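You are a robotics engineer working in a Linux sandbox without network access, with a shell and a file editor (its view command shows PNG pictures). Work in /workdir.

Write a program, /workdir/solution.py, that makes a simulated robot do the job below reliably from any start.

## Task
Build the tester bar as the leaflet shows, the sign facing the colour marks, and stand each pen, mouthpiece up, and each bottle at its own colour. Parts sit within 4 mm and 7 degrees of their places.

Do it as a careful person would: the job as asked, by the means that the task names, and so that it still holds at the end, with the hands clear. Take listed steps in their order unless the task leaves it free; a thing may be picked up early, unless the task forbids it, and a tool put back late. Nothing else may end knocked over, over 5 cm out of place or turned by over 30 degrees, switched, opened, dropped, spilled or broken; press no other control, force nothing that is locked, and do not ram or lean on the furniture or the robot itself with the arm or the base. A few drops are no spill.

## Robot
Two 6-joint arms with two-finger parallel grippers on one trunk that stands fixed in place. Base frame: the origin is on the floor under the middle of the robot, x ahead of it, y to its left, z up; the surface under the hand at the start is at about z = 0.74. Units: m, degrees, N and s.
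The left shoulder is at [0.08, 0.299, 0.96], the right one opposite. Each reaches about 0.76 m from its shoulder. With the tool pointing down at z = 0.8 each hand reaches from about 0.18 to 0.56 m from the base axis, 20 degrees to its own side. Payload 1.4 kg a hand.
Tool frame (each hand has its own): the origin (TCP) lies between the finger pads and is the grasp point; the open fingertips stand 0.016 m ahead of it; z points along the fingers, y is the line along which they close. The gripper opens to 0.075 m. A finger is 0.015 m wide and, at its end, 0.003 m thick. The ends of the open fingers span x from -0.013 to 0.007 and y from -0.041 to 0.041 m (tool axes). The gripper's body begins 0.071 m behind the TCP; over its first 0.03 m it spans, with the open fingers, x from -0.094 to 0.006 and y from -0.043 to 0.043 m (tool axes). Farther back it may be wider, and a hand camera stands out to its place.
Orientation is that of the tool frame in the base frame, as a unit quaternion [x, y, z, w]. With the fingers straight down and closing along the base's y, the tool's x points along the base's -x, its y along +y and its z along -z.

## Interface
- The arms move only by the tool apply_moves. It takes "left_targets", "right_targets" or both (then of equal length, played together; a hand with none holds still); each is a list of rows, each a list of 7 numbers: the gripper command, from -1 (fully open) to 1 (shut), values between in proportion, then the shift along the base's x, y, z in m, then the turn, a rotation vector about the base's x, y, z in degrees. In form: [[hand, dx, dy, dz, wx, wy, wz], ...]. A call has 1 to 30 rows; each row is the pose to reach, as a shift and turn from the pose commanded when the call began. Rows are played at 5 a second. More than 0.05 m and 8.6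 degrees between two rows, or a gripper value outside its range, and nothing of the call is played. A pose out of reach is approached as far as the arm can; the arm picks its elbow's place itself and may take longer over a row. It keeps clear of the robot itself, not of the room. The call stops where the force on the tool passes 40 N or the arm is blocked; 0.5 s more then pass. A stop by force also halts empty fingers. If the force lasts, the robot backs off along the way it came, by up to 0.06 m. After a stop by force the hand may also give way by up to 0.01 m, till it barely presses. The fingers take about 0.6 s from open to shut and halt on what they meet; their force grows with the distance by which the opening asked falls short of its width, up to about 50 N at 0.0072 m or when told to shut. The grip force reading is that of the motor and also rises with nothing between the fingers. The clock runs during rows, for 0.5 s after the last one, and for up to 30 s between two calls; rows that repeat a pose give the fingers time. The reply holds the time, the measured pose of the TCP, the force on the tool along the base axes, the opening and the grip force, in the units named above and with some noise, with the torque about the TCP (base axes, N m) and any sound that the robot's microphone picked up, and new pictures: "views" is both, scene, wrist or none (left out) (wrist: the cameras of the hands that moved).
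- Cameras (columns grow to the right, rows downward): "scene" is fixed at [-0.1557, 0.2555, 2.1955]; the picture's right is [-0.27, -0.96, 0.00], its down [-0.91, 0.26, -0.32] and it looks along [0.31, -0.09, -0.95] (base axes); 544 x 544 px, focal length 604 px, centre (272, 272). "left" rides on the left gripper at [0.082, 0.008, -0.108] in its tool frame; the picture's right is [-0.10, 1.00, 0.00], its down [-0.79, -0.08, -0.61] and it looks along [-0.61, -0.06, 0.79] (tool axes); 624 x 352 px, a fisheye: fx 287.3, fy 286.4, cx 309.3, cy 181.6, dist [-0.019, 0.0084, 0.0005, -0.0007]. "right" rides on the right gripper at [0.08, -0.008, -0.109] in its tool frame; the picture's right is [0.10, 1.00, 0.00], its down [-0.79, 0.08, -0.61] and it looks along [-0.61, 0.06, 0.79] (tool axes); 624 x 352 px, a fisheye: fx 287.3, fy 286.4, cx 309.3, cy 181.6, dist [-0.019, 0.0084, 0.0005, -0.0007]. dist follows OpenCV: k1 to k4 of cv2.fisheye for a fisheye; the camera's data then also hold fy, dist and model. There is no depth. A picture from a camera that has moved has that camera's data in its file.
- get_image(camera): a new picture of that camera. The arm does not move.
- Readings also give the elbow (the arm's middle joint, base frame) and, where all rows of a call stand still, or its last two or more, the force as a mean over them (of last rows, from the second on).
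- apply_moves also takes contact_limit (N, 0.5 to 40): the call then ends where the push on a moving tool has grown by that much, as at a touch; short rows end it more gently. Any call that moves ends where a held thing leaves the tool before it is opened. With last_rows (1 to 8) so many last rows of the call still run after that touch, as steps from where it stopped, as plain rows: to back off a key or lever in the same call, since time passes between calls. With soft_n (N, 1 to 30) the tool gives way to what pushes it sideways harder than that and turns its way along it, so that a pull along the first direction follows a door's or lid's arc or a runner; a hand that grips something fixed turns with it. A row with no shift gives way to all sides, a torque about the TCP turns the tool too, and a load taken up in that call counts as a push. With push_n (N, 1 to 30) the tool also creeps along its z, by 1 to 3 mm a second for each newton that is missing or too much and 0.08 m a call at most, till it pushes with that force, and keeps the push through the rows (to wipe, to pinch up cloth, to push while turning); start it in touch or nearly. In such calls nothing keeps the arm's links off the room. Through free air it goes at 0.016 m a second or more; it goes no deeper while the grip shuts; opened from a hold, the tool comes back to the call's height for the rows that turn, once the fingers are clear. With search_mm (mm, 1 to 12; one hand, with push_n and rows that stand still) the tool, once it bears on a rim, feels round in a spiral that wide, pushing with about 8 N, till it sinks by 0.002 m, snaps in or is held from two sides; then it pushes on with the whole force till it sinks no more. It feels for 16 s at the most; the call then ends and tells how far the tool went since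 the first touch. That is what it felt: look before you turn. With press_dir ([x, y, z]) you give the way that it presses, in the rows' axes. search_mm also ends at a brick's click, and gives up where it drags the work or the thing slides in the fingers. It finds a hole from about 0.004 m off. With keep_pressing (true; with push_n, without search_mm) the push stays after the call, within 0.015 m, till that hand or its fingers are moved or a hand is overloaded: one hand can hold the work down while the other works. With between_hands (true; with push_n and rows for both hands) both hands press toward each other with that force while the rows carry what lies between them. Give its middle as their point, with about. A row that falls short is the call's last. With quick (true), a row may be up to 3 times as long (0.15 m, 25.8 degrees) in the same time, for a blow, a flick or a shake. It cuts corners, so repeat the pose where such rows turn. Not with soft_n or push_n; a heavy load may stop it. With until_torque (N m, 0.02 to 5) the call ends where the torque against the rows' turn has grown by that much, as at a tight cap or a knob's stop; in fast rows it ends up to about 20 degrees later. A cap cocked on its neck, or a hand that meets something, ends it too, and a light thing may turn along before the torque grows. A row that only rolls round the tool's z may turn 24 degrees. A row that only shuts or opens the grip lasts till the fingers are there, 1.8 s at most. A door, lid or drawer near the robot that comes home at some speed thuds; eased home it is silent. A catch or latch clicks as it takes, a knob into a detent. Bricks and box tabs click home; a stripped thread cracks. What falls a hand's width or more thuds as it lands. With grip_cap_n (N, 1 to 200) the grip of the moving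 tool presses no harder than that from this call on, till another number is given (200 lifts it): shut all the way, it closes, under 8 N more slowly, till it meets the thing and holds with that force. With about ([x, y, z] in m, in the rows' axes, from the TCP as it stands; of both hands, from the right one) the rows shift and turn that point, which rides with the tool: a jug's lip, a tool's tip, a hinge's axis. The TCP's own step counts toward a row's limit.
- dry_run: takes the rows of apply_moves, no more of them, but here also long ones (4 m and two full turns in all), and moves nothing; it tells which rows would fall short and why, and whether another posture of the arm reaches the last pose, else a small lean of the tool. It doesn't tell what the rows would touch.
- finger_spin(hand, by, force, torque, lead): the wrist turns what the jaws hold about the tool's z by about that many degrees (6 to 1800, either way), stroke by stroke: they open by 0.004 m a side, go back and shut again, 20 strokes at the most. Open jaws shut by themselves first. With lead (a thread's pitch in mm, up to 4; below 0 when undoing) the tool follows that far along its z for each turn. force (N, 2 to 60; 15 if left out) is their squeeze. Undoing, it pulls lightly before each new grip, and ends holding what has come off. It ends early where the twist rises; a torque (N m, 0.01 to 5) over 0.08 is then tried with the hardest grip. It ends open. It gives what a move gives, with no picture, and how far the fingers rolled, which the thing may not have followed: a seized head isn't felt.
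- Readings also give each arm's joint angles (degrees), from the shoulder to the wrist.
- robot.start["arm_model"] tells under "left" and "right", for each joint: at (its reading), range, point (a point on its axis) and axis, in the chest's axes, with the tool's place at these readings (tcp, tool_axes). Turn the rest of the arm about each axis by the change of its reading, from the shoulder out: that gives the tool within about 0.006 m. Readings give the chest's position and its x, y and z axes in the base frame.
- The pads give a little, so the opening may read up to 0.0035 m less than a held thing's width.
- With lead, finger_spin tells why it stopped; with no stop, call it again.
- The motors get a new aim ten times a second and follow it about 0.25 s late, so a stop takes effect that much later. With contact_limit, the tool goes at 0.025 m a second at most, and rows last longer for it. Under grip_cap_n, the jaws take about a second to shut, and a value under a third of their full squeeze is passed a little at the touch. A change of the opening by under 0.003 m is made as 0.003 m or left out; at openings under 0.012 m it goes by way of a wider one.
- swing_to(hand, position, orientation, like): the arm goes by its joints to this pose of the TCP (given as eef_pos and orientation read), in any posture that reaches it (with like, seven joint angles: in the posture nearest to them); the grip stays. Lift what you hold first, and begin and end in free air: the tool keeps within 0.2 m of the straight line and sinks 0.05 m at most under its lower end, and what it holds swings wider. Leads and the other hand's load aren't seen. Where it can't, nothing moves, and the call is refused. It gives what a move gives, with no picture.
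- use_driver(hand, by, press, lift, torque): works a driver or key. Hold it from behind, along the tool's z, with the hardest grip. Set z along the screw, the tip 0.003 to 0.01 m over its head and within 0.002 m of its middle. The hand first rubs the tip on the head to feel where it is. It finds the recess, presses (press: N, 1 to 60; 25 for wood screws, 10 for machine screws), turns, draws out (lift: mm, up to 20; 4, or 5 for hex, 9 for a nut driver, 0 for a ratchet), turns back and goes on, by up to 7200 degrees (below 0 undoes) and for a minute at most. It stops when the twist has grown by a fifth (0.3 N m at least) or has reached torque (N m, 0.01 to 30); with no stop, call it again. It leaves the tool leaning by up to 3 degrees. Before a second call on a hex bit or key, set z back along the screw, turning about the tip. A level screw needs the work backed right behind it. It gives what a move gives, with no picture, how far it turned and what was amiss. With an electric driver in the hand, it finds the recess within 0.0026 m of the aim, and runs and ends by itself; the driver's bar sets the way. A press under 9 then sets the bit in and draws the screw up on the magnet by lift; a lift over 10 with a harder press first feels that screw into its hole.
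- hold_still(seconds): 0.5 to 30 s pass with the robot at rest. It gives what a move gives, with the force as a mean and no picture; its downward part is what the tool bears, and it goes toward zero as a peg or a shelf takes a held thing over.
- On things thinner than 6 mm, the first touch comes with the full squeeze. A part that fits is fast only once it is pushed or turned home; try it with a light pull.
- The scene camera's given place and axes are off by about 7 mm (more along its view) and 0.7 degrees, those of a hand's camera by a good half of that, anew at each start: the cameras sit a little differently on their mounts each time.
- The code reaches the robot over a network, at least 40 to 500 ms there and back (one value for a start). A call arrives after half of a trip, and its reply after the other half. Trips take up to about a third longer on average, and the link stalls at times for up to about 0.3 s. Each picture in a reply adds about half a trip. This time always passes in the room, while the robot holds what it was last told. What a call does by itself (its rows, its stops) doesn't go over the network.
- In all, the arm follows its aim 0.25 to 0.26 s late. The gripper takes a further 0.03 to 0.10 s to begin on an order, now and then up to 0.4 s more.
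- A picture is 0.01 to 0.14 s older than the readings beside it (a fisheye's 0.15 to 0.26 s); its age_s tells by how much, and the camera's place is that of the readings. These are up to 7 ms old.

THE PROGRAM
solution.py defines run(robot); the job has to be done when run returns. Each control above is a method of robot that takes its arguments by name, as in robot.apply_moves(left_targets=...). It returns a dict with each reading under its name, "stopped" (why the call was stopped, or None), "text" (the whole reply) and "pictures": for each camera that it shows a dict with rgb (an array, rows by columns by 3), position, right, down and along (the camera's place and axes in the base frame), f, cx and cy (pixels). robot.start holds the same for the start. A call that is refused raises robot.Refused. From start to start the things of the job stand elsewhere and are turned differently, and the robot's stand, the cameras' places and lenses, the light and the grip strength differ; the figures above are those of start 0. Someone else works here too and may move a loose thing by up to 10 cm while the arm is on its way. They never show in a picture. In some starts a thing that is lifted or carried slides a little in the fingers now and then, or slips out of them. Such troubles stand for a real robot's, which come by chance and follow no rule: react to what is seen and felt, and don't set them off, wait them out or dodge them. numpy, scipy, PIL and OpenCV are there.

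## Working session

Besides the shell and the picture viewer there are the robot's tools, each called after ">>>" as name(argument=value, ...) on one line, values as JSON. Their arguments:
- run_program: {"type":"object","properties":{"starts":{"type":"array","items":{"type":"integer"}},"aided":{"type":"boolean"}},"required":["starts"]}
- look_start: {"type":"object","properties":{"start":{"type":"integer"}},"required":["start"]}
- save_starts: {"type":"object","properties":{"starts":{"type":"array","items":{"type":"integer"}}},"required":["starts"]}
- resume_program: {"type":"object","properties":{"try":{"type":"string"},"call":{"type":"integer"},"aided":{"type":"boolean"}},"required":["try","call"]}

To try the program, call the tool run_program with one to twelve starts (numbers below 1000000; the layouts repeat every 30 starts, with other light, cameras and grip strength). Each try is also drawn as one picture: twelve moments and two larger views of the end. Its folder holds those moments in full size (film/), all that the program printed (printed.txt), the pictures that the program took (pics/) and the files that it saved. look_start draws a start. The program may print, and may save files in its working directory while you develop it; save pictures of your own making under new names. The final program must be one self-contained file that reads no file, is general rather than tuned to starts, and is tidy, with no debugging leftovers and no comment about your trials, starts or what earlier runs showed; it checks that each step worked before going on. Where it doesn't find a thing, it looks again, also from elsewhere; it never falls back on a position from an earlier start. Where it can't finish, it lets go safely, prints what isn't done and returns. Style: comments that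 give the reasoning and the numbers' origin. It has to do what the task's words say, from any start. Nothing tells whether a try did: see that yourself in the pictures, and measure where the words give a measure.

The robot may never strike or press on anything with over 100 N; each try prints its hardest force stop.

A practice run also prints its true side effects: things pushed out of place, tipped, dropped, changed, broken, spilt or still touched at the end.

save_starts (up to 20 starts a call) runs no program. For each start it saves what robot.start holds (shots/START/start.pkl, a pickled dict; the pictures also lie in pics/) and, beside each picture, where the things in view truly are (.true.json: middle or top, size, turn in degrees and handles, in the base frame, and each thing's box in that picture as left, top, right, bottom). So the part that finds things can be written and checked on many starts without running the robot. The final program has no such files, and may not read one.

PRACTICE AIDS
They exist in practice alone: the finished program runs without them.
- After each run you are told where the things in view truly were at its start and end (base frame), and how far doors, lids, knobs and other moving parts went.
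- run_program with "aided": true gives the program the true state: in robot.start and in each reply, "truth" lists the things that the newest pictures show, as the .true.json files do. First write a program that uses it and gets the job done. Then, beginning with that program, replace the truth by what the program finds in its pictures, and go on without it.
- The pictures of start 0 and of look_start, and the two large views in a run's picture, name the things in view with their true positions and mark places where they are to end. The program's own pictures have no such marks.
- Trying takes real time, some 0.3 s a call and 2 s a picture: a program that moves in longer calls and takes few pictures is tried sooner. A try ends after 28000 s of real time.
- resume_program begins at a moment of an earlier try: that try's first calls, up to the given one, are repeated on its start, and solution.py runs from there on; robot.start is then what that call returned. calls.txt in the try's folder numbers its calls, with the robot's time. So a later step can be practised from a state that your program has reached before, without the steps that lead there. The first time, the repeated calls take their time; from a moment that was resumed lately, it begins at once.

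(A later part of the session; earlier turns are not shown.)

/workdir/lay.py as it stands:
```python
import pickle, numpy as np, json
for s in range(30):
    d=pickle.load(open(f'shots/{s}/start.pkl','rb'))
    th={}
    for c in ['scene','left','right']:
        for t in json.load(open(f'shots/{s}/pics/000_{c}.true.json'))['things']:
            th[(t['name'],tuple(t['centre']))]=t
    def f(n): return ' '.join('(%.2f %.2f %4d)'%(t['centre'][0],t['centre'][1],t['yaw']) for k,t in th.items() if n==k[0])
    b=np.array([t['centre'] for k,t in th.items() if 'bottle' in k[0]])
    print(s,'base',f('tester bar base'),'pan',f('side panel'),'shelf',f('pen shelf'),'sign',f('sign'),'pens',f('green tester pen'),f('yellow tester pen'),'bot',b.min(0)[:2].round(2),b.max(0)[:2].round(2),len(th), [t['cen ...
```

View /workdir/v/mont1.png

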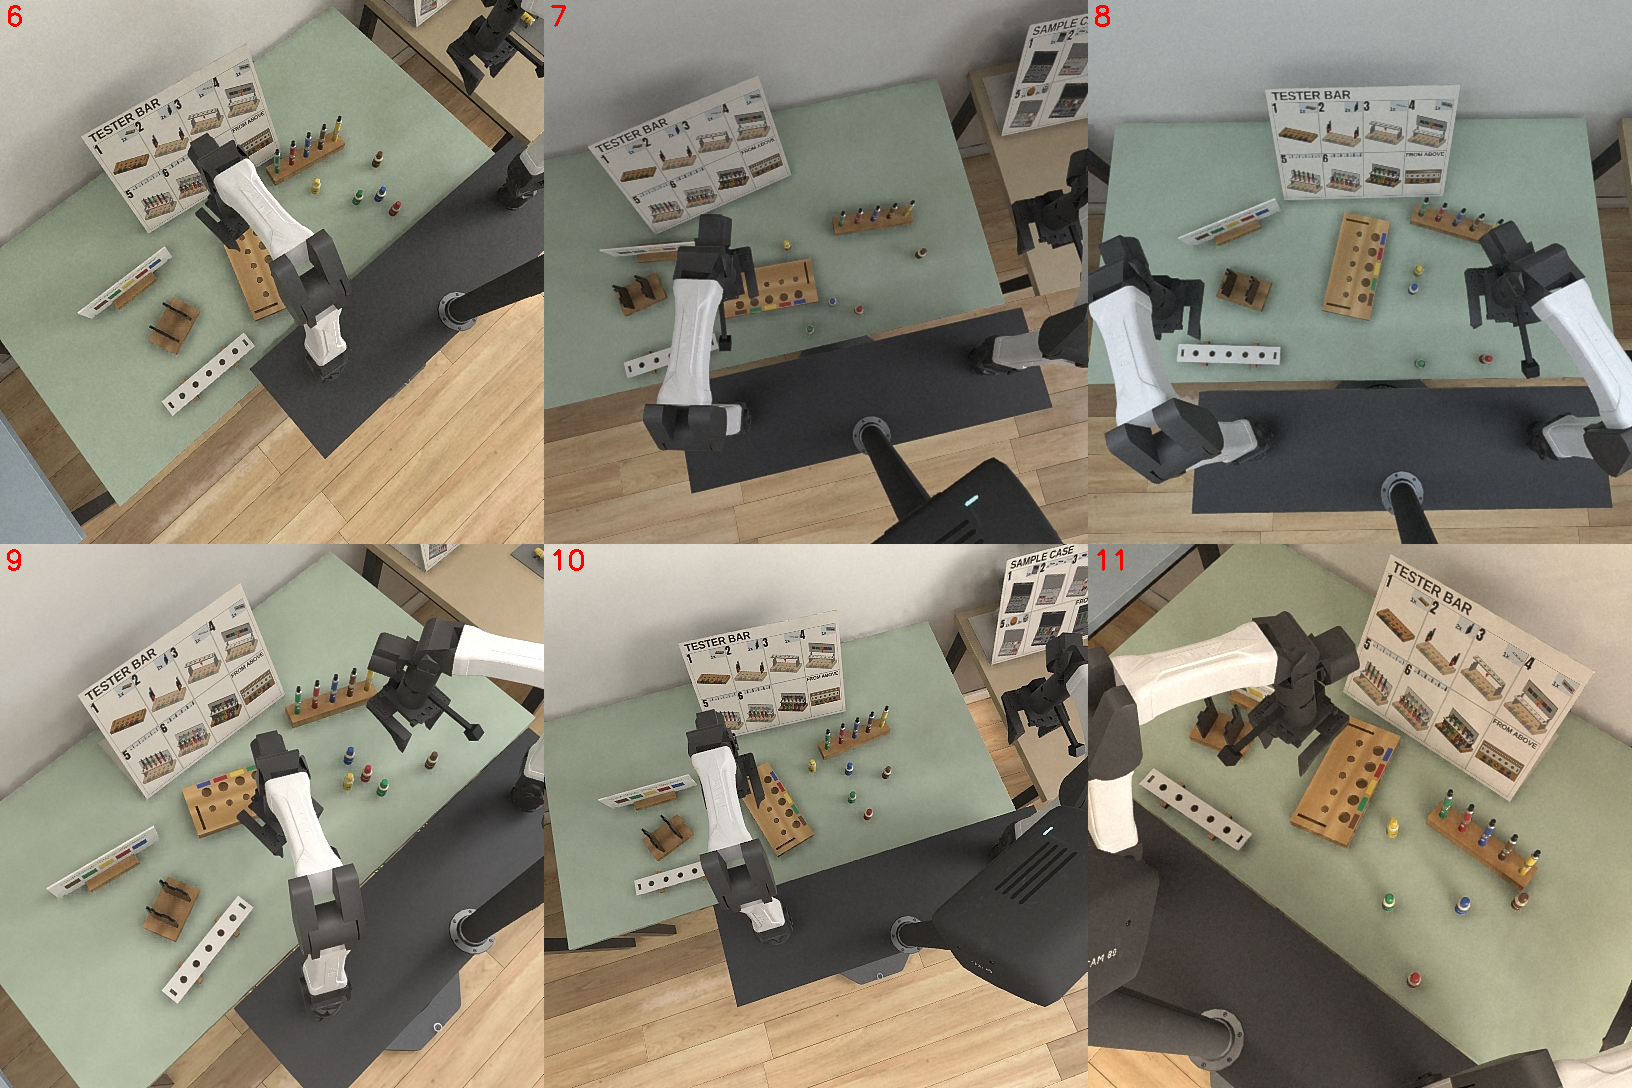

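View /workdir/v/mont2.png

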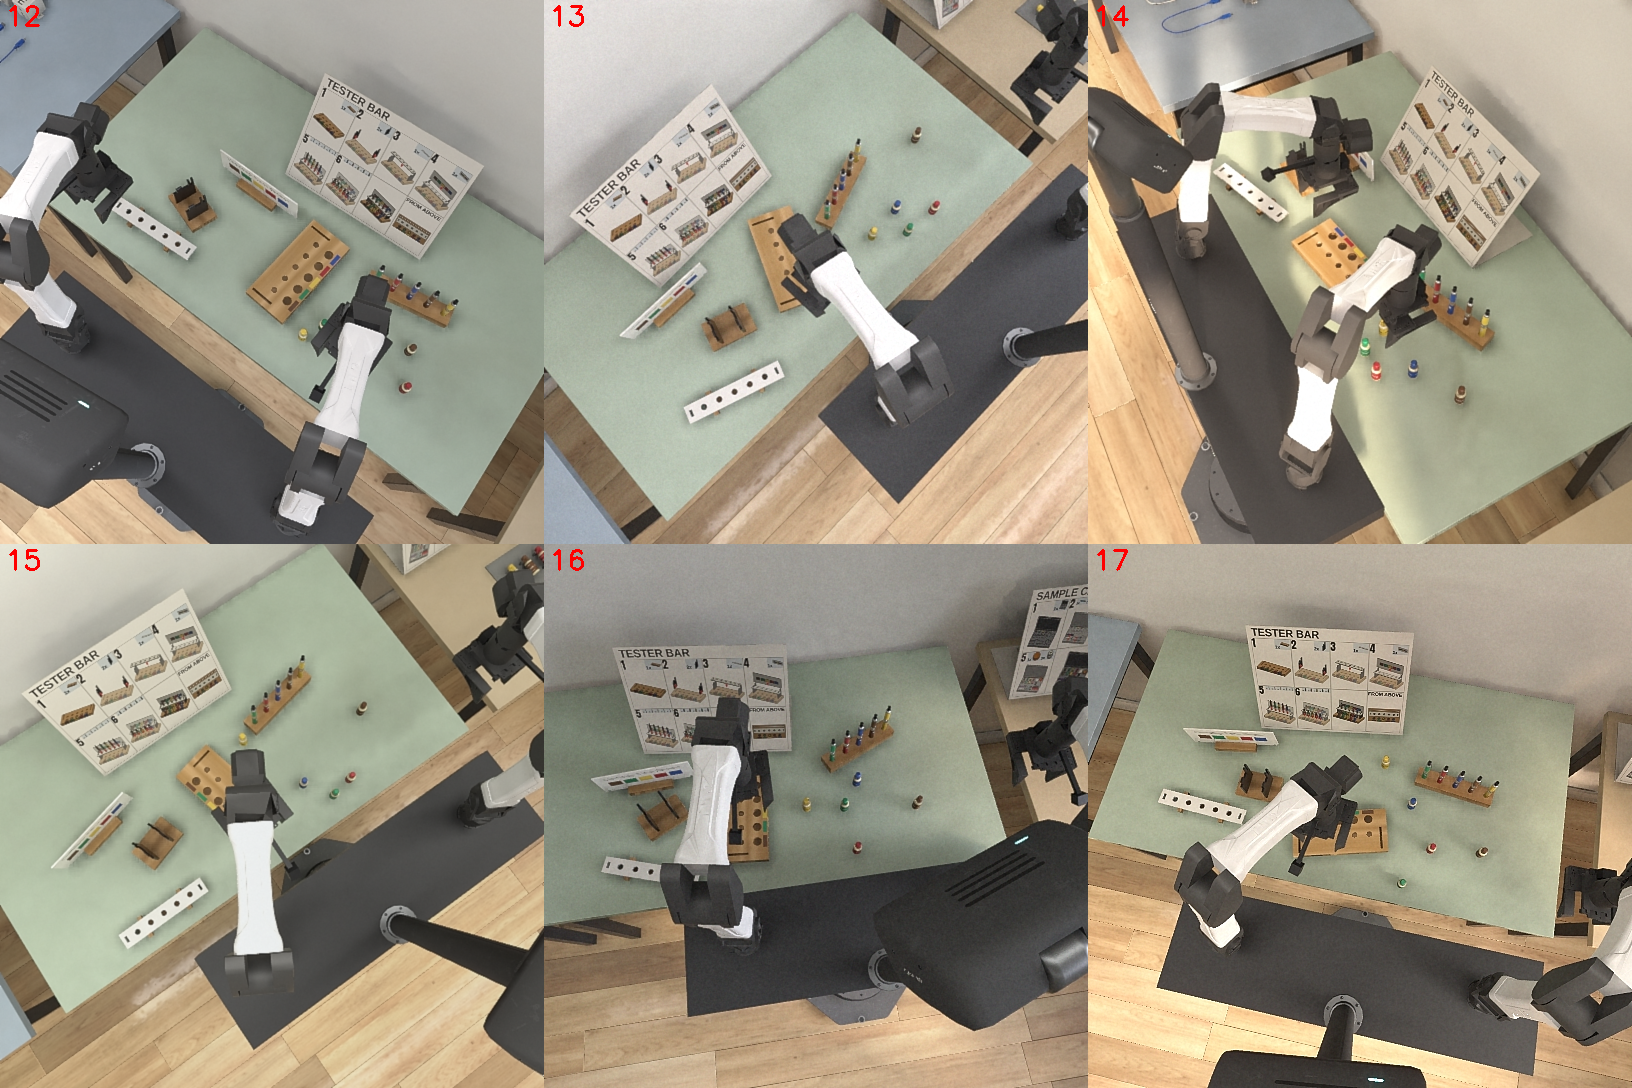

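```bash
cd /workdir; cat > solution.py <<'E'
import numpy as np, pickle, os, sys
from scipy.spatial.transform import Rotation as Rot
def down(yaw=0,pitch=0):
    return Rot.from_euler('z',yaw,degrees=True)*Rot.from_euler('y',-pitch,degrees=True)*Rot.from_quat([0,1,0,0])
LOG=[]
class Arm:
    def __init__(s,robot,side):
        s.r=robot; s.side=side; s.last=robot.start
        s.p=np.array(robot.start[side+'_eef_pos']); s.R=Rot.from_quat(robot.start[side+'_orientation']); s.g=-1
    def go(s,p,R,g=None,views=None,step=0.04,hold=1):
        if g is not None: s.g=g
        d=np.array(p)-s.p; w=(R*s.R.inv()).as_rotvec(degrees=True)
        n=int(max(1,np.ceil(np.linalg.norm(d)/step),np.ceil(np.linalg.norm(w)/8)))
        rows=[[s.g,*(d*k/n),*(w*k/n)] for k in range(1,n+1)]
        rows+= [rows[-1]]*hold
        kw={s.side+'_targets':rows}
        if views: kw['views']=views
        r=s.r.apply_moves(**kw); s.p=np.array(p,float); s.R=R; s.last=r
        mp=np.array(r[s.side+'_eef_pos']); mR=Rot.from_quat(r[s.side+'_orientation'])
        print(s.side,np.round(p,3),'err',np.round((mp-s.p)*1000,1),np.round((mR*R.inv()).as_rotvec(degrees=True),1),r['stopped'],r[s.side+'_joint angles'],r[s.side+'_wrist_force'])
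        LOG.append(r)
        return r
def run(robot):
    print(os.getcwd(), os.listdir('.'), os.path.exists('/workdir/lay.py'), [a for a in dir(robot) if not a.startswith('_')])
    L=Arm(robot,'left'); R=Arm(robot,'right')
    r=L.go([0.46,0.35,0.95],down(0),views='wrist'); print(r['text']); print(r.keys())
    L.go([0.46,0.35,0.88],down(0),views='wrist')
    L.go([0.46,0.35,0.88],down(60),views='wrist')
    L.go([0.46,0.36,0.88],down(90),views='wrist')
    L.go([0.46,0.32,0.88],down(-90+20),views='wrist') 
    L.go([0.40,0.32,0.85],down(0),views='wrist')
    L.go([0.36,0.40,0.82],down(0),views='wrist')
    L.go([0.40,0.23,0.9],down(0),views='wrist')
    L.go([0.56,0.21,0.88],down(0,30),views='wrist')
    L.go([0.50,0.12,0.95],down(0,30),views='wrist')
    L.go([0.60,0.12,1.05],down(0,50),views='wrist')
    L.go([0.62,0.02,1.05],down(0,50),views='wrist')
    L.go([0.47,0.07,0.95],down(0,0),views='wrist')
    L.go([0.45,0.05,0.85],down(-47,0),views='wrist')
    L.go([0.3,0.4,1.0],down(0,0))
    R.go([0.40,-0.21,0.9],down(0,0),views='wrist')
    R.go([0.45,-0.21,0.85],down(0,0),views='wrist')
    R.go([0.55,-0.19,0.92],down(0,20),views='wrist')
    print(robot.dry_run(right_targets=[[-1,0.2,0,0,0,0,0],[-1,0,0,0,0,0,170]]))
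    pickle.dump(LOG,open('log.pkl','wb'))
E
```

```text
(no output)
```

>>> run_program(starts=[1], aided=true)

```text
start 1: the program ran to its end; ended at 39 s after 19 calls; force stops 0; side effects: none; picture: runs/004_start1/film.png
truly, at the start (base frame, m): tester bar base middle [0.424, 0.047, 0.751], turned 43.0 degrees; side panel middle [0.462, 0.378, 0.79], turned -99.0 degrees; side panel middle [0.453, 0.319, 0.79], turned -99.0 degrees; pen shelf middle [0.349, 0.32, 0.757], turned -90.0 degrees; sign middle [0.603, 0.213, 0.79], turned -93.0 degrees; brown tester pen middle [0.608, -0.236, 0.81], turned 84.0 degrees; tobacco tester bottle middle [0.393, -0.21, 0.771], turned 88.0 degrees; green tester pen middle [0.623, -0.102, 0.81], turned 84.0 degrees; menthol tester bottle middle [0.273, -0.176, 0.771], turned -102.0 degrees; yellow tester pen middle [0.603, -0.281, 0.81], turned 84.0 degrees; vanilla tester bottle middle [0.409, -0.126, 0.771], turned 70.0 degrees; red tester pen middle [0.618, -0.147, 0.81], turned 84.0 degrees; cherry tester bottle middle [0.435, -0.239, 0.771], turned -2.0 degrees; blue tester pen middle [0.613, -0.191, 0.81], turned 84.0 degrees; blueberry tester bottle middle [0.5, -0.262, 0.771], turned -4.0 degrees; shelf rest middle [0.349, 0.32, 0.747], turned -90.0 degrees
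truly, at the end (base frame, m): tester bar base middle [0.424, 0.047, 0.751], turned 43.0 degrees; side panel middle [0.462, 0.378, 0.79], turned -99.0 degrees; side panel middle [0.453, 0.319, 0.79], turned -99.0 degrees; pen shelf middle [0.349, 0.32, 0.757], turned -90.0 degrees; sign middle [0.603, 0.213, 0.79], turned -93.0 degrees; brown tester pen middle [0.608, -0.236, 0.81], turned 84.0 degrees; tobacco tester bottle middle [0.393, -0.21, 0.771], turned 88.0 degrees; green tester pen middle [0.623, -0.102, 0.81], turned 84.0 degrees; menthol tester bottle middle [0.273, -0.176, 0.771], turned -102.0 degrees; yellow tester pen middle [0.603, -0.281, 0.81], turned 84.0 degrees; vanilla tester bottle middle [0.409, -0.126, 0.771], turned 70.0 degrees; red tester pen middle [0.618, -0.147, 0.81], turned 84.0 degrees; cherry tester bottle middle [0.435, -0.239, 0.771], turned -2.0 degrees; blue tester pen middle [0.613, -0.191, 0.81], turned 84.0 degrees; blueberry tester bottle middle [0.5, -0.262, 0.771], turned -4.0 degrees; pen block middle [0.613, -0.191, 0.754], turned -96.0 degrees
 can't take that pose from this posture; short by 0.167 m and 0.0 degrees; no clear posture reaches the last pose from here)", 'truth': [{'name': 'tester bar base', 'centre': [0.424, 0.047, 0.751], 'size': [0.26, 0.12, 0.022], 'yaw': 43.0, 'tilt': 0, 'foot_top_z': [0.74, 0.761]}, {'name': 'side panel', 'centre': [0.462, 0.378, 0.79], 'size': [0.006, 0.06, 0.088], 'yaw': -99.0, 'tilt': 0, 'foot_top_z': [0.746, 0.834]}, {'name': 'side panel', 'centre': [0.453, 0.319, 0.79], 'size': [0.006, 0.06, 0.088], 'yaw': -99.0, 'tilt': 0, 'foot_top_z': [0.746, 0.834]}, {'name': 'pen shelf', 'centre': [0.349, 0.32, 0.757], 'size': [0.248, 0.042, 0.006], 'yaw': -90.0, 'tilt': 0, 'foot_top_z': [0.754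, 0.76]}, {'name': 'sign', 'centre': [0.603, 0.213, 0.79], 'size': [0.248, 0.004, 0.088], 'yaw': -93.0, 'tilt': 2, 'foot_top_z': [0.746, 0.834]}, {'name': 'brown tester pen', 'centre': [0.608, -0.236, 0.81], 'size': [0.014, 0.014, 0.128], 'yaw': 84.0, 'tilt': 0, 'foot_top_z': [0.746, 0.874]}, {'name': 'tobacco tester bottle', 'centre': [0.393, -0.21, 0.771], 'size': [0.022, 0.022, 0.062], 'yaw': 88.0, 'tilt': 0, 'foot_top_z': [0.74, 0.802]}, {'name': 'green tester pen', 'centre': [0.623, -0.102, 0.81], 'size': [0.014, 0.014, 0.128], 'yaw': 84.0, 'tilt': 0, 'foot_top_z': [0.746, 0.874]}, {'name': 'menthol tester bottle', 'centre': [0.273, -0.176, 0.771], 'size': [0.022, 0.022, 0.062], 'yaw': -102.0, 'tilt': 0, 'foot_top_z': [0.74, 0.802]}, {'name': 'yellow tester pen', 'centre': [0.603, -0.281, 0.81], 'size': [0.014, 0.014, 0.128], 'yaw': 84.0, 'tilt': 0, 'foot_top_z': [0.746, 0.874]}, {'name': 'vanilla tester bottle', 'centre': [0.409, -0.126, 0.771], 'size': [0.022, 0.022, 0.062], 'yaw': 70.0, 'tilt': 0, 'foot_top_z': [0.74, 0.802]}, {'name': 'red tester pen', 'centre': [0.618, -0.147, 0.81], 'size': [0.014, 0.014, 0.128], 'yaw': 84.0, 'tilt': 0, 'foot_top_z': [0.746, 0.874]}, {'name': 'cherry tester bottle', 'centre': [0.435, -0.239, 0.771], 'size': [0.022, 0.022, 0.062], 'yaw': -2.0, 'tilt': 0, 'foot_top_z': [0.74, 0.802]}, {'name': 'blue tester pen', 'centre': [0.613, -0.191, 0.81], 'size': [0.014, 0.014, 0.128], 'yaw': 84.0, 'tilt': 0, 'foot_top_z': [0.746, 0.874]}, {'name': 'blueberry tester bottle', 'centre': [0.5, -0.262, 0.771], 'size': [0.022, 0.022, 0.062], 'yaw': -4.0, 'tilt': 0, 'foot_top_z': [0.74, 0.802]}, {'name': 'pen block', 'centre': [0.613, -0.191, 0.754], 'size': [0.22, 0.048, 0.028], 'yaw': -96.0, 'tilt': 0, 'foot_top_z': [0.74, 0.768]}], 'pictures':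 {}}
```

```bash
cd /workdir; ls runs/004_start1 runs/004_start1/*/; cut -c1-700 runs/004_start1/printed.txt; cat runs/004_start1/calls.txt | head -30
```

```text
runs/004_start1:
calls.txt
film
film.png
log.pkl
pics
printed.txt
solution.py

runs/004_start1/film/:
00_0s.png
01_6s.png
02_6s.png
03_13s.png
04_19s.png
05_19s.png
06_25s.png
07_25s.png
08_33s.png
09_39s.png
10_39s.png
11_39s.png

runs/004_start1/pics/:
000_left.json
000_left.png
000_right.json
000_right.png
000_scene.json
000_scene.png
001_left.json
001_left.png
002_left.json
002_left.png
003_left.json
003_left.png
005_left.json
005_left.png
006_left.json
006_left.png
008_left.json
008_left.png
009_left.json
009_left.png
010_left.json
010_left.png
012_left.json
012_left.png
013_left.json
013_left.png
014_left.json
014_left.png
016_left.json
016_left.png
017_left.json
017_left.png
018_left.json
018_left.png
021_right.json
021_right.png
022_right.json
022_right.png
023_right.json
023_right.png
/workdir/runs/004_start1 ['.link', 'solution.py', 'printed.txt', 'pics'] True ['Refused', 'start']
left [0.46 0.35 0.95] err [-0.8  2.2  3.9] [ 0.2 -0.3 -0.3] None [-6.6, 41.5, 0.0, 53.8, 84.2, 90.2, -6.9] [-7.3, -0.9, -3.2]
time_s: 2.0
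left_eef_pos: [0.4592, 0.3522, 0.9539]
left_orientation: [0.003, 1.0, 0.002, 0.003]
left_wrist_force: [-7.3, -0.9, -3.2]
left_wrist_torque: [-0.02, -0.04, -0.04]
left_grip_width: 0.0749
left_gripper_force: 0.1
left_joint angles: [-6.6, 41.5, 0.0, 53.8, 84.2, 90.2, -6.9]
left_elbow: [0.2542, 0.322, 1.1579]
right_eef_pos: [0.2977, -0.5524, 0.9621]
right_orientation: [0.002, 1.0, -0.009, 0.001]
right_wrist_force: [0.0, 0.4, 0.2]
right_wrist_torque: [-0.03, -0.01, 0.03]
right_grip_width: 0.0749
right_gripper_force: 0.0
right_joint angles: [-41.6, 22.9, 0.0, 81.0, 75.3, 90.7, -41.3]
right_elbow: [0.1521, -0.3822, 1.2031]
left joints allow a turn about the tool's z of: [110.0, -130.0]
chest position: [0.0, -0.0001, 0.9599]
chest axes: [[1.0, 0.0, 0.0], [0.0, 1.0, 0.0], [0.0, 0.0, 1.0]]
dict_keys(['stopped', 'text', 'time_s', 'left_eef_pos', 'left_orientation', 'left_wrist_force', 'left_wrist_torque', 'left_grip_width', 'left_gripper_force', 'left_joint angles', 'left_elbow', 'right_eef_pos', 'right_orientation', 'right_wrist_force', 'right_wrist_torque', 'right_grip_width', 'right_gripper_force', 'right_joint angles', 'right_elbow', "left joints allow a turn about the tool's z of", 'chest position', 'chest axes', 'truth', 'pictures'])
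left [0.46 0.35 0.88] err [ 2.  -0.6  6.6] [ 0.2 -0.9 -0.2] None [-6.3, 41.3, 0.0, 69.4, 68.3, 90.2, -6.5] [1.8, 1.1, 2.0]
left [0.46 0.35 0.88] err [-0.7 -1.  -5.2] [-0.1  0.9 -0.7] None [-11.6, 39.2, 0.0, 76.0, 65.7, 90.1, 47.8] [-1.4, -0.8, -0.9]
left [0.46 0.36 0.88] err [-1.3 -0.8 -4.3] [-0.2  0.8 -0.6] None [-14.4, 34.8, 0.0, 82.9, 63.0, 90.1, 75.0] [6.3, 1.5, 0.3]
left [0.46 0.32 0.88] err [-2.2  0.6 -4.3] [-0.   0.7  0.6] None [2.8, 35.1, 0.0, 82.4, 63.2, 89.9, -66.5] [-2.4, 0.1, -1.1]
left [0.4  0.32 0.85] err [-1.5 -0.7 -3. ] [-0.1  0.8 -0.6] None [-2.8, 30.7, 0.0, 96.5, 53.6, 90.0, -3.4] [1.2, -0.2, -0.8]
left [0.36 0.4  0.82] err [-2.9  0.9 -1.7] [0.  0.7 0.3] None [-16.4, 28.3, 0.0, 107.6, 44.8, 90.2, -16.1] [4.1, 0.6, -1.2]
left [0.4  0.23 0.9 ] err [-2.1 -1.4  2.8] [-0.5 -0.7 -0.5] None [10.5, 26.7, 0.0, 89.1, 63.5, 89.7, 10.2] [-3.9, 1.7, -0.9]
left [0.56 0.21 0.88] err [-5.4  0.   0. ] [-0.5  0.6  0.4] None [11.1, 37.0, 0.0, 80.4, 33.5, 95.2, 10.2] [-9.3, 3.1, -0.7]
left [0.5  0.12 0.95] err [ -3.6  -1.8 -14.2] [ 0.4  1.5 -0.6] None [24.8, 29.8, 0.0, 78.4, 45.5, 101.6, 21.4] [0.5, 0.4, -2.6]
left [0.6  0.12 1.05] err [-5.4 -2.1  0. ] [-0.6  0.2 -0.3] None [22.4, 35.5, 0.0, 53.1, 43.6, 106.4, 15.1] [4.3, -1.5, 3.6]
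left [0.62 0.02 1.05] err [-10.   44.6   3.8] [-0.5 -0.8 -0.5] None [27.4, 53.6, 0.0, 20.1, 58.6, 110.2, 18.1] [0.1, -0.4, 0.1]
left [0.47 0.07 0.95] err [117.1   2.2  87.3] [ -0.1 -43.8   0. ] None [27.2, 54.8, 0.0, 17.5, 67.2, 108.4, 20.3] [-2.1, -0.1, 0.4]
left [0.45 0.05 0.85] err [116.6  -1.   90. ] [-31.6 -30.    0.3] None [23.0, 39.4, 0.0, 68.3, 31.0, 74.2, -17.6] [2.0, -0.9, 2.4]
left [0.3 0.4 1. ] err [119.3   3.9  79.8] [  0.  -42.2   0.7] None [-20.3, -2.8, 0.0, 91.6, 50.8, 76.7, -14.6] [0.3, -0.7, -3.1]
right [ 0.4  -0.21  0.9 ] err [2.7 2.7 3.1] [ 0.3 -0.5  0.3] None [13.4, 29.0, 0.0, 85.5, 65.0, 89.8, 13.1] [-4.9, -0.2, -1.8]
right [ 0.45 -0.21  0.85] err [-0.8  4.1  4.6] [ 0.2  0.  -0.2] None [12.2, 42.4, 0.0, 75.1, 62.4, 89.8, 12.3] [-6.5, -1.2, 1.3]
right [ 0.55 -0.19  0.92] err [ 1.1 -2.3  4.2] [ 0.6 -0.2 -0.5] None [12.6, 46.0, 0.0, 52.7, 61.4, 94.0, 12.5] [1.7, 0.2, 0.2]
{'stopped': None, 'text': "right hand would fall short: row 1, 2 (row 1: the arm can't take that pose from this posture; short by 0.167 m and 0.0 degrees; no clear posture reaches the last pose from here)", 'right hand would fall short': "row 1, 2 (row 1: the arm can't take that pose from this posture; short by 0.167 m and 0.0 degrees; no clear posture reaches the last pose from here)", 'truth': [{'name': 'tester bar base', 'centre': [0.424, 0.047, 0.751], 'size': [0.26, 0.12, 0.022], 'yaw': 43.0, 'tilt': 0, 'foot_top_z': [0.74, 0.761]}, {'name': 'side panel', 'centre': [0.462, 0.378, 0.79], 'size': [0.006, 0.06, 0.088], 'yaw': -99.0, 'tilt': 0, 'foot_top_z': [0.746, 0.834]}, {'name': 'side 
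1 2.0 s apply_moves
2 3.4 s apply_moves
3 6.1 s apply_moves
4 7.9 s apply_moves
5 13.1 s apply_moves
6 15.9 s apply_moves
7 17.5 s apply_moves
8 19.5 s apply_moves
9 21.5 s apply_moves
10 23.3 s apply_moves
11 25.1 s apply_moves
12 26.3 s apply_moves
13 27.5 s apply_moves
14 29.7 s apply_moves
15 32.9 s apply_moves
16 35.8 s apply_moves
17 37.2 s apply_moves
18 39.0 s apply_moves
19 39.4 s dry_run
```

```bash
cd /workdir; cat > sheet.py <<'E'
import sys, cv2, numpy as np
# usage: sheet.py out cols scale files...
out,cols,sc=sys.argv[1],int(sys.argv[2]),float(sys.argv[3]); ims=[]
for f in sys.argv[4:]:
    im=cv2.imread(f)
    if 'left' in f or 'right' in f: im=im[::-1,::-1].copy()
    im=cv2.resize(im,None,fx=sc,fy=sc,interpolation=cv2.INTER_CUBIC if sc>1 else cv2.INTER_AREA)
    cv2.putText(im,f.split('/')[-1][:-4],(5,18),0,0.6,(0,255,255),2); ims.append(im)
h=max(i.shape[0] for i in ims); w=max(i.shape[1] for i in ims)
ims=[np.pad(i,((0,h-i.shape[0]),(0,w-i.shape[1]),(0,0))) for i in ims]
while len(ims)%cols: ims.append(np.zeros_like(ims[0]))
cv2.imwrite(out,np.vstack([np.hstack(ims[i:i+cols]) for i in range(0,len(ims),cols)]))
E
P=runs/004_start1/pics; python3 sheet.py v/a.png 2 1.4 $P/00{1,2,3,5,6,8}_left.png; python3 sheet.py v/b.png 2 1.4 $P/0{09,10,12,13,14,16}_left.png; python3 sheet.py v/c.png 2 1.4 $P/0{17,18}_left.png $P/02*right.png
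```

```text
(no output)
```

View /workdir/v/a.png

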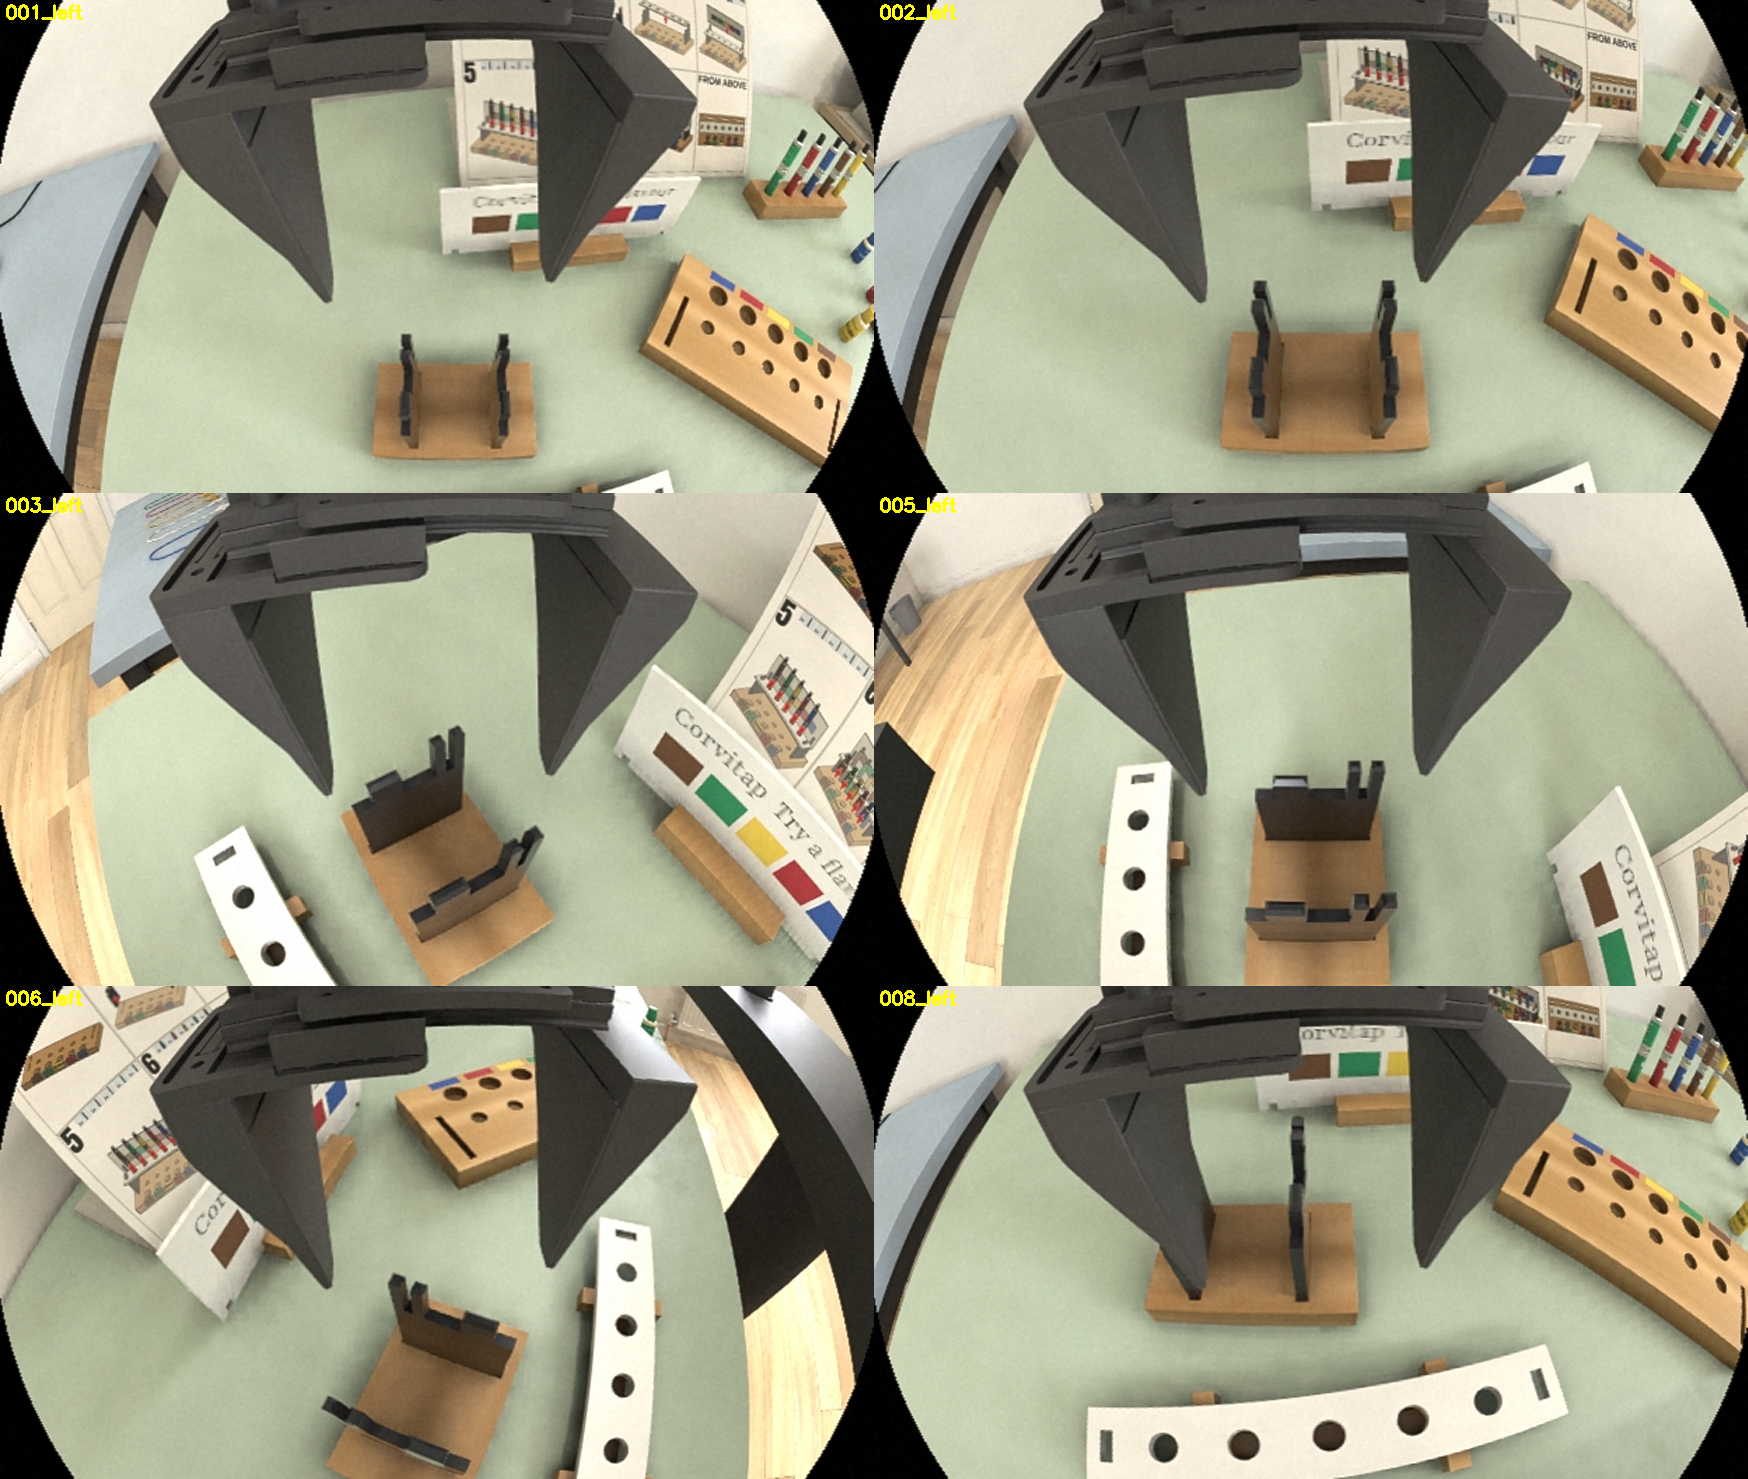

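View /workdir/v/b.png

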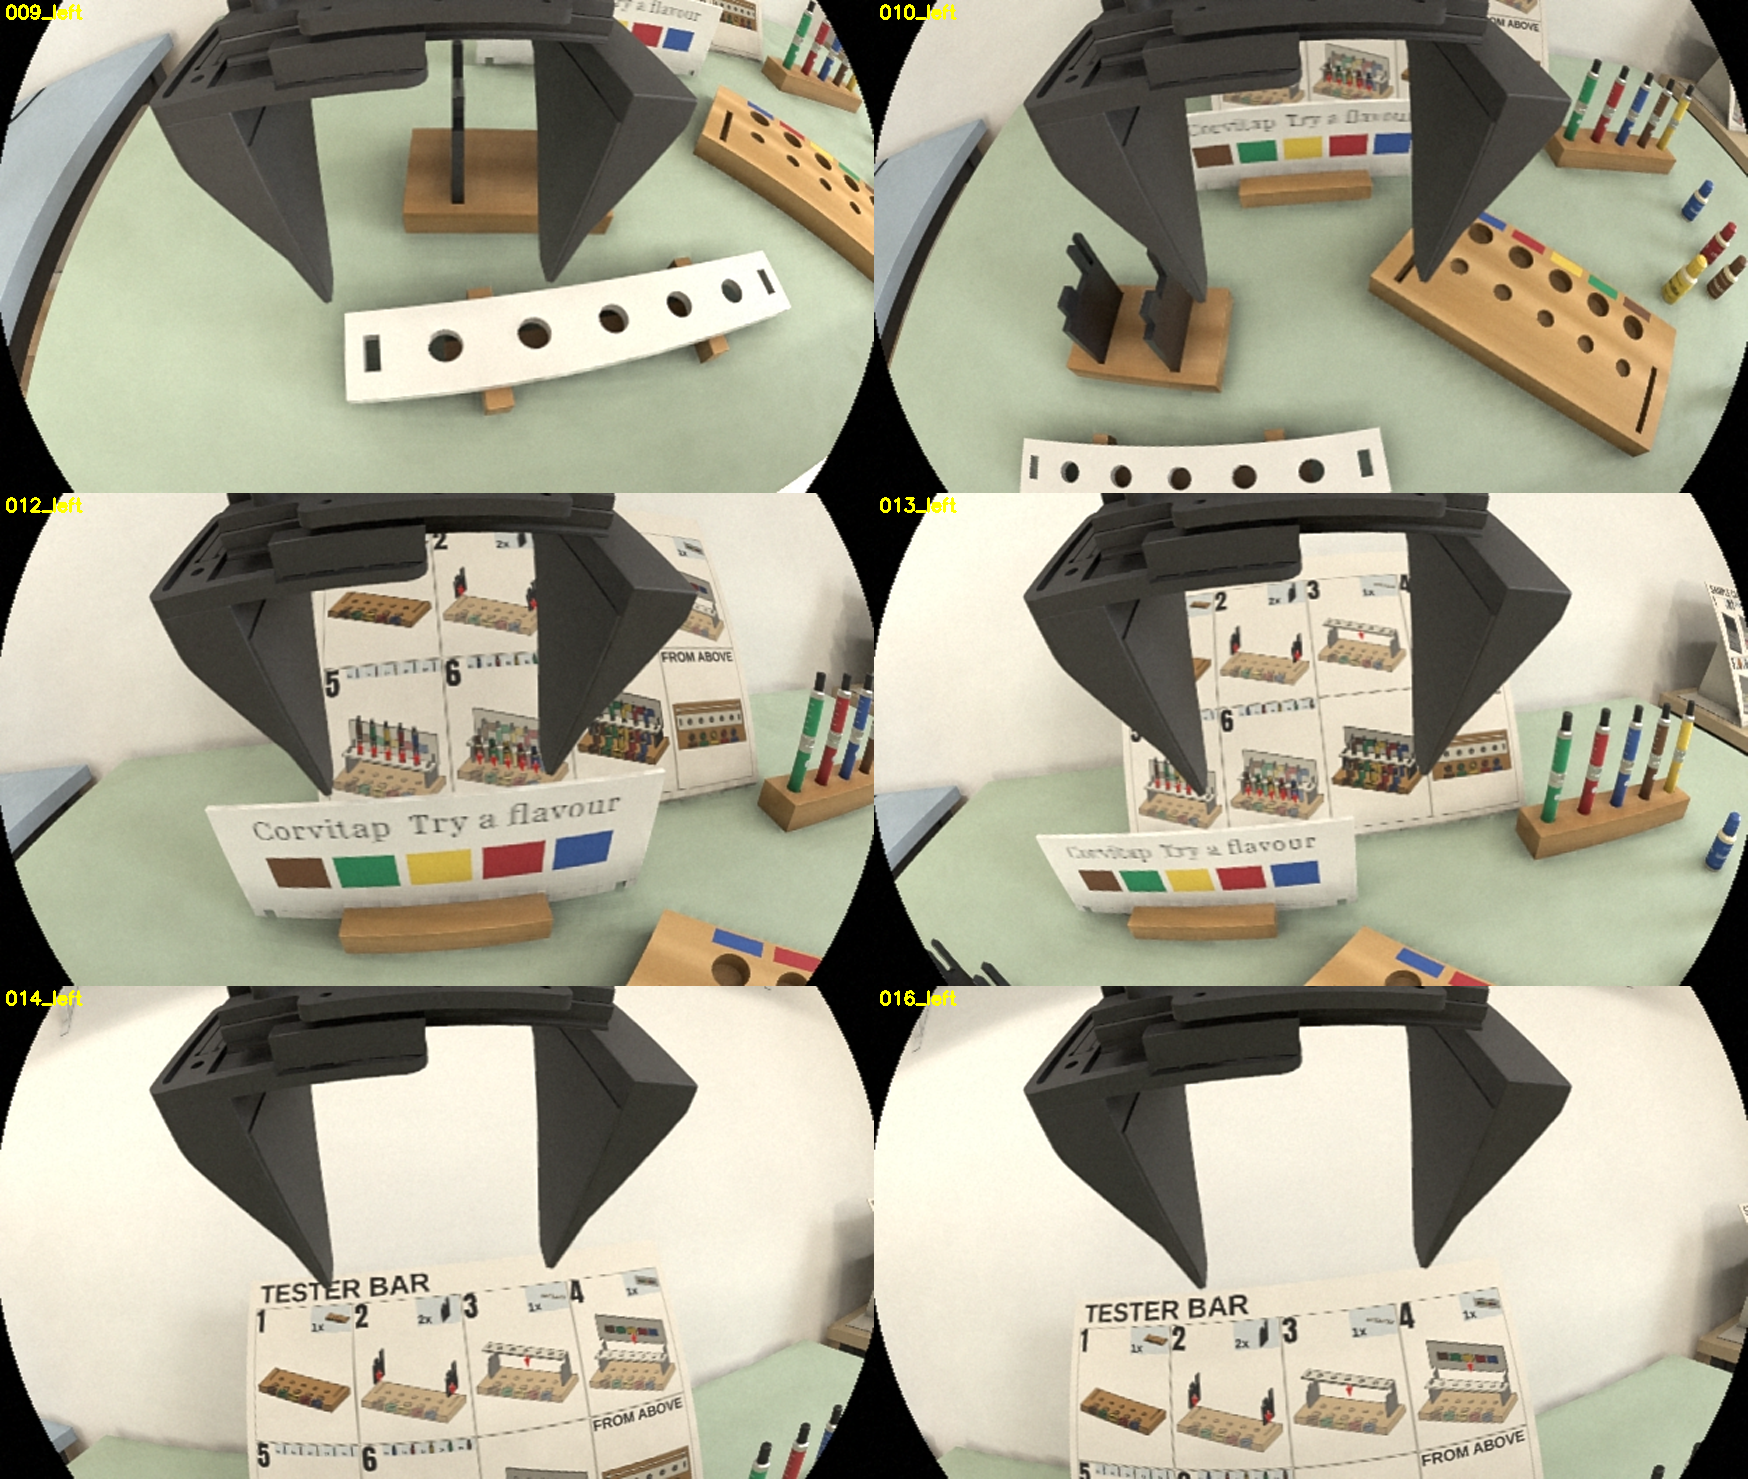

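```bash
cd /workdir; cat > kin0.py <<'E'
import pickle, numpy as np
from scipy.spatial.transform import Rotation as Rot
np.set_printoptions(precision=4,suppress=True,linewidth=160)
for s in [0,1,7]:
  d=pickle.load(open(f'shots/{s}/start.pkl','rb'))
  for side in ['left','right']:
    m=d['arm_model'][side]
    pts=np.array(m['point']);ax=np.array(m['axis']);at=np.array(m['at'])
    tcp=np.array(m['tcp']);T=np.array(m['tool_axes']).T
    q=np.array([0,0,0,90,90,90,0.])
    for i in range(7):
        if not ax[i].any(): continue
        R=Rot.from_rotvec(ax[i]/np.linalg.norm(ax[i])*np.radians(q[i]-at[i])).as_matrix()
        pts[i+1:]=(pts[i+1:]-pts[i])@R.T+pts[i]; ax[i+1:]=ax[i+1:]@R.T; tcp=R@(tcp-pts[i])+pts[i]; T=R@T
    if s==0: print(side);print(np.hstack([pts,ax]));print(T)
    print(tcp,d['chest position'])
  for side in ['left','right']:
    p=d['pictures'][side]; R=Rot.from_quat(d[side+'_orientation']).as_matrix()
    print(s,side,R.T@(p['position']-d[side+'_eef_pos']),R.T@p['right'],R.T@p['along'],p['f'],p['fy'],p['cx'],p['cy'],p['dist'])
  p=d['pictures']['scene']; print(p['position'],p['f'],p['cx'],p['cy'])
E
python3 kin0.py
```

```text
left
[[ 0.06    0.3    -0.0409  0.      0.     -1.    ]
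 [ 0.08    0.3     0.      0.0001  1.      0.    ]
 [ 0.08    0.3     0.      0.      0.      0.    ]
 [ 0.08    0.3     0.264   0.0001  1.     -0.    ]
 [ 0.3249  0.3     0.3241  0.0001  1.     -0.    ]
 [ 0.3645  0.3     0.25    1.     -0.      0.    ]
 [ 0.325   0.3     0.2147 -0.     -0.      1.    ]]
[[-1.      0.0001  0.    ]
 [ 0.0001  1.      0.    ]
 [-0.      0.     -1.    ]]
[0.281  0.3    0.0837] [0.0002, -0.0001, 0.9602]
right
[[ 0.06   -0.3    -0.0409  0.      0.      1.    ]
 [ 0.0801 -0.3    -0.      0.      1.      0.    ]
 [ 0.0801 -0.3    -0.      0.      0.      0.    ]
 [ 0.08   -0.3     0.264   0.      1.      0.    ]
 [ 0.325  -0.3     0.324   0.      1.      0.    ]
 [ 0.3645 -0.3     0.25   -1.      0.     -0.    ]
 [ 0.325  -0.3     0.2147  0.     -0.     -1.    ]]
[[-1.      0.0001  0.    ]
 [ 0.0001  1.     -0.    ]
 [-0.     -0.0001 -1.    ]]
[ 0.281  -0.3     0.0837] [0.0002, -0.0001, 0.9602]
0 left [ 0.0819  0.0082 -0.1082] [-0.0969  0.9953  0.0014] [-0.6094 -0.0604  0.7906] 287.3 286.4 309.3 181.6 [-0.019   0.0084  0.0005 -0.0007]
0 right [ 0.0789 -0.0086 -0.1102] [0.0973 0.9952 0.0006] [-0.6086  0.059   0.7912] 287.3 286.4 309.3 181.6 [-0.019   0.0084  0.0005 -0.0007]
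[-0.1557  0.2555  2.1955] 604.1 272.0 272.0
[0.281  0.3    0.0837] [0.0, -0.0001, 0.9599]
[ 0.281  -0.3     0.0837] [0.0, -0.0001, 0.9599]
1 left [ 0.08    0.0078 -0.1095] [-0.0978  0.9952  0.    ] [-0.6085 -0.0598  0.7913] 287.3 286.4 309.3 181.6 [-0.019   0.0084  0.0005 -0.0007]
1 right [ 0.0808 -0.0073 -0.1099] [0.0948 0.9955 0.0001] [-0.6087  0.0578  0.7912] 287.3 286.4 309.3 181.6 [-0.019   0.0084  0.0005 -0.0007]
[ 0.1497 -0.07    1.8646] 399.5 272.0 272.0
[0.281  0.3    0.0837] [0.0001, -0.0001, 0.9598]
[ 0.281  -0.3     0.0837] [0.0001, -0.0001, 0.9598]
7 left [ 0.0799  0.0079 -0.1096] [-0.0975  0.9952 -0.0004] [-0.6096 -0.0593  0.7905] 287.3 286.4 309.3 181.6 [-0.019   0.0084  0.0005 -0.0007]
7 right [ 0.0798 -0.0086 -0.1099] [0.0968 0.9953 0.0011] [-0.6111  0.0584  0.7893] 287.3 286.4 309.3 181.6 [-0.019   0.0084  0.0005 -0.0007]
[0.1915 0.0799 1.9074] 421.1 272.0 272.0
```

```bash
cd /workdir; python3 -c "
import pickle,json,glob
L=pickle.load(open('runs/004_start1/log.pkl','rb'))
for i in [11,12,13]:
    print(i,[l for l in L[i]['text'].split('\n') if not l.startswith(('right_','chest','left_wrist','left_grip','left_el'))])
names={}
for r in L:
    for t in r['truth']: names[t['name']]=t['size']
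for f in glob.glob('shots/*/pics/*.true.json'):
    for t in json.load(open(f))['things']: names[t['name']]=t['size']
print(names)
"; cat runs/004_start1/.link 2>/dev/null | head -c 300; ls -la runs/004_start1
```

```text
11 ['time_s: 26.3', 'left_eef_pos: [0.61, 0.0646, 1.0538]', 'left_orientation: [0.002, 0.903, -0.006, 0.429]', 'left_joint angles: [27.4, 53.6, 0.0, 20.1, 58.6, 110.2, 18.1]', "left hand out of reach, approached as far as the arm can: row 2 (row 2: the arm can't take that pose from this posture; short by 0.012 m and 0.0 degrees)", "left joints allow a turn about the tool's z of: [0.0, -10.0]"]
12 ['time_s: 27.5', 'left_eef_pos: [0.5871, 0.0722, 1.0373]', 'left_orientation: [0.0, 0.928, -0.001, 0.373]', 'left_joint angles: [27.2, 54.8, 0.0, 17.5, 67.2, 108.4, 20.3]', "left hand out of reach, approached as far as the arm can: row 2 (row 2: the arm can't take that pose from this posture; short by 0.026 m and 7.0 degrees)", "left joints allow a turn about the tool's z of: [0.0, -100.0]"]
13 ['time_s: 29.7', 'left_eef_pos: [0.5666, 0.049, 0.94]', 'left_orientation: [0.368, 0.853, -0.145, 0.342]', 'left_joint angles: [23.0, 39.4, 0.0, 68.3, 31.0, 74.2, -17.6]', "left joints allow a turn about the tool's z of: [100.0, -140.0]"]
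{'tester bar base': [0.26, 0.12, 0.022], 'side panel': [0.006, 0.06, 0.088], 'pen shelf': [0.248, 0.042, 0.006], 'sign': [0.248, 0.004, 0.088], 'brown tester pen': [0.014, 0.014, 0.128], 'tobacco tester bottle': [0.022, 0.022, 0.062], 'green tester pen': [0.014, 0.014, 0.128], 'menthol tester bottle': [0.022, 0.022, 0.062], 'yellow tester pen': [0.014, 0.014, 0.128], 'vanilla tester bottle': [0.022, 0.022, 0.062], 'red tester pen': [0.014, 0.014, 0.128], 'cherry tester bottle': [0.022, 0.022, 0.062], 'blue tester pen': [0.014, 0.014, 0.128], 'blueberry tester bottle': [0.022, 0.022, 0.062], 'panel block': [0.12, 0.076, 0.018], 'shelf rest': [0.16, 0.06, 0.014], 'sign block': [0.12, 0.05, 0.018], 'tester bar leaflet': [0.42, 0.193, 0.265], 'pen block': [0.22, 0.048, 0.028]}
total 11968
drwxr-xr-x 4 agent agent     4096 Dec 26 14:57 .
drwxr-xr-x 4 agent agent     4096 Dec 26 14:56 ..
-rw-r--r-- 1 agent agent      401 Jan  1  1970 calls.txt
drwxr-xr-x 2 agent agent     4096 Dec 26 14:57 film
-rw-r--r-- 1 agent agent   930602 Jan  1  1970 film.png
-rw-r--r-- 1 agent agent 11287201 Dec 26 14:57 log.pkl
drwxr-xr-x 2 agent agent     4096 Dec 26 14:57 pics
-rw-r--r-- 1 agent agent     6404 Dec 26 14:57 printed.txt
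-rw-r--r-- 1 agent agent     2464 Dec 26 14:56 solution.py
```

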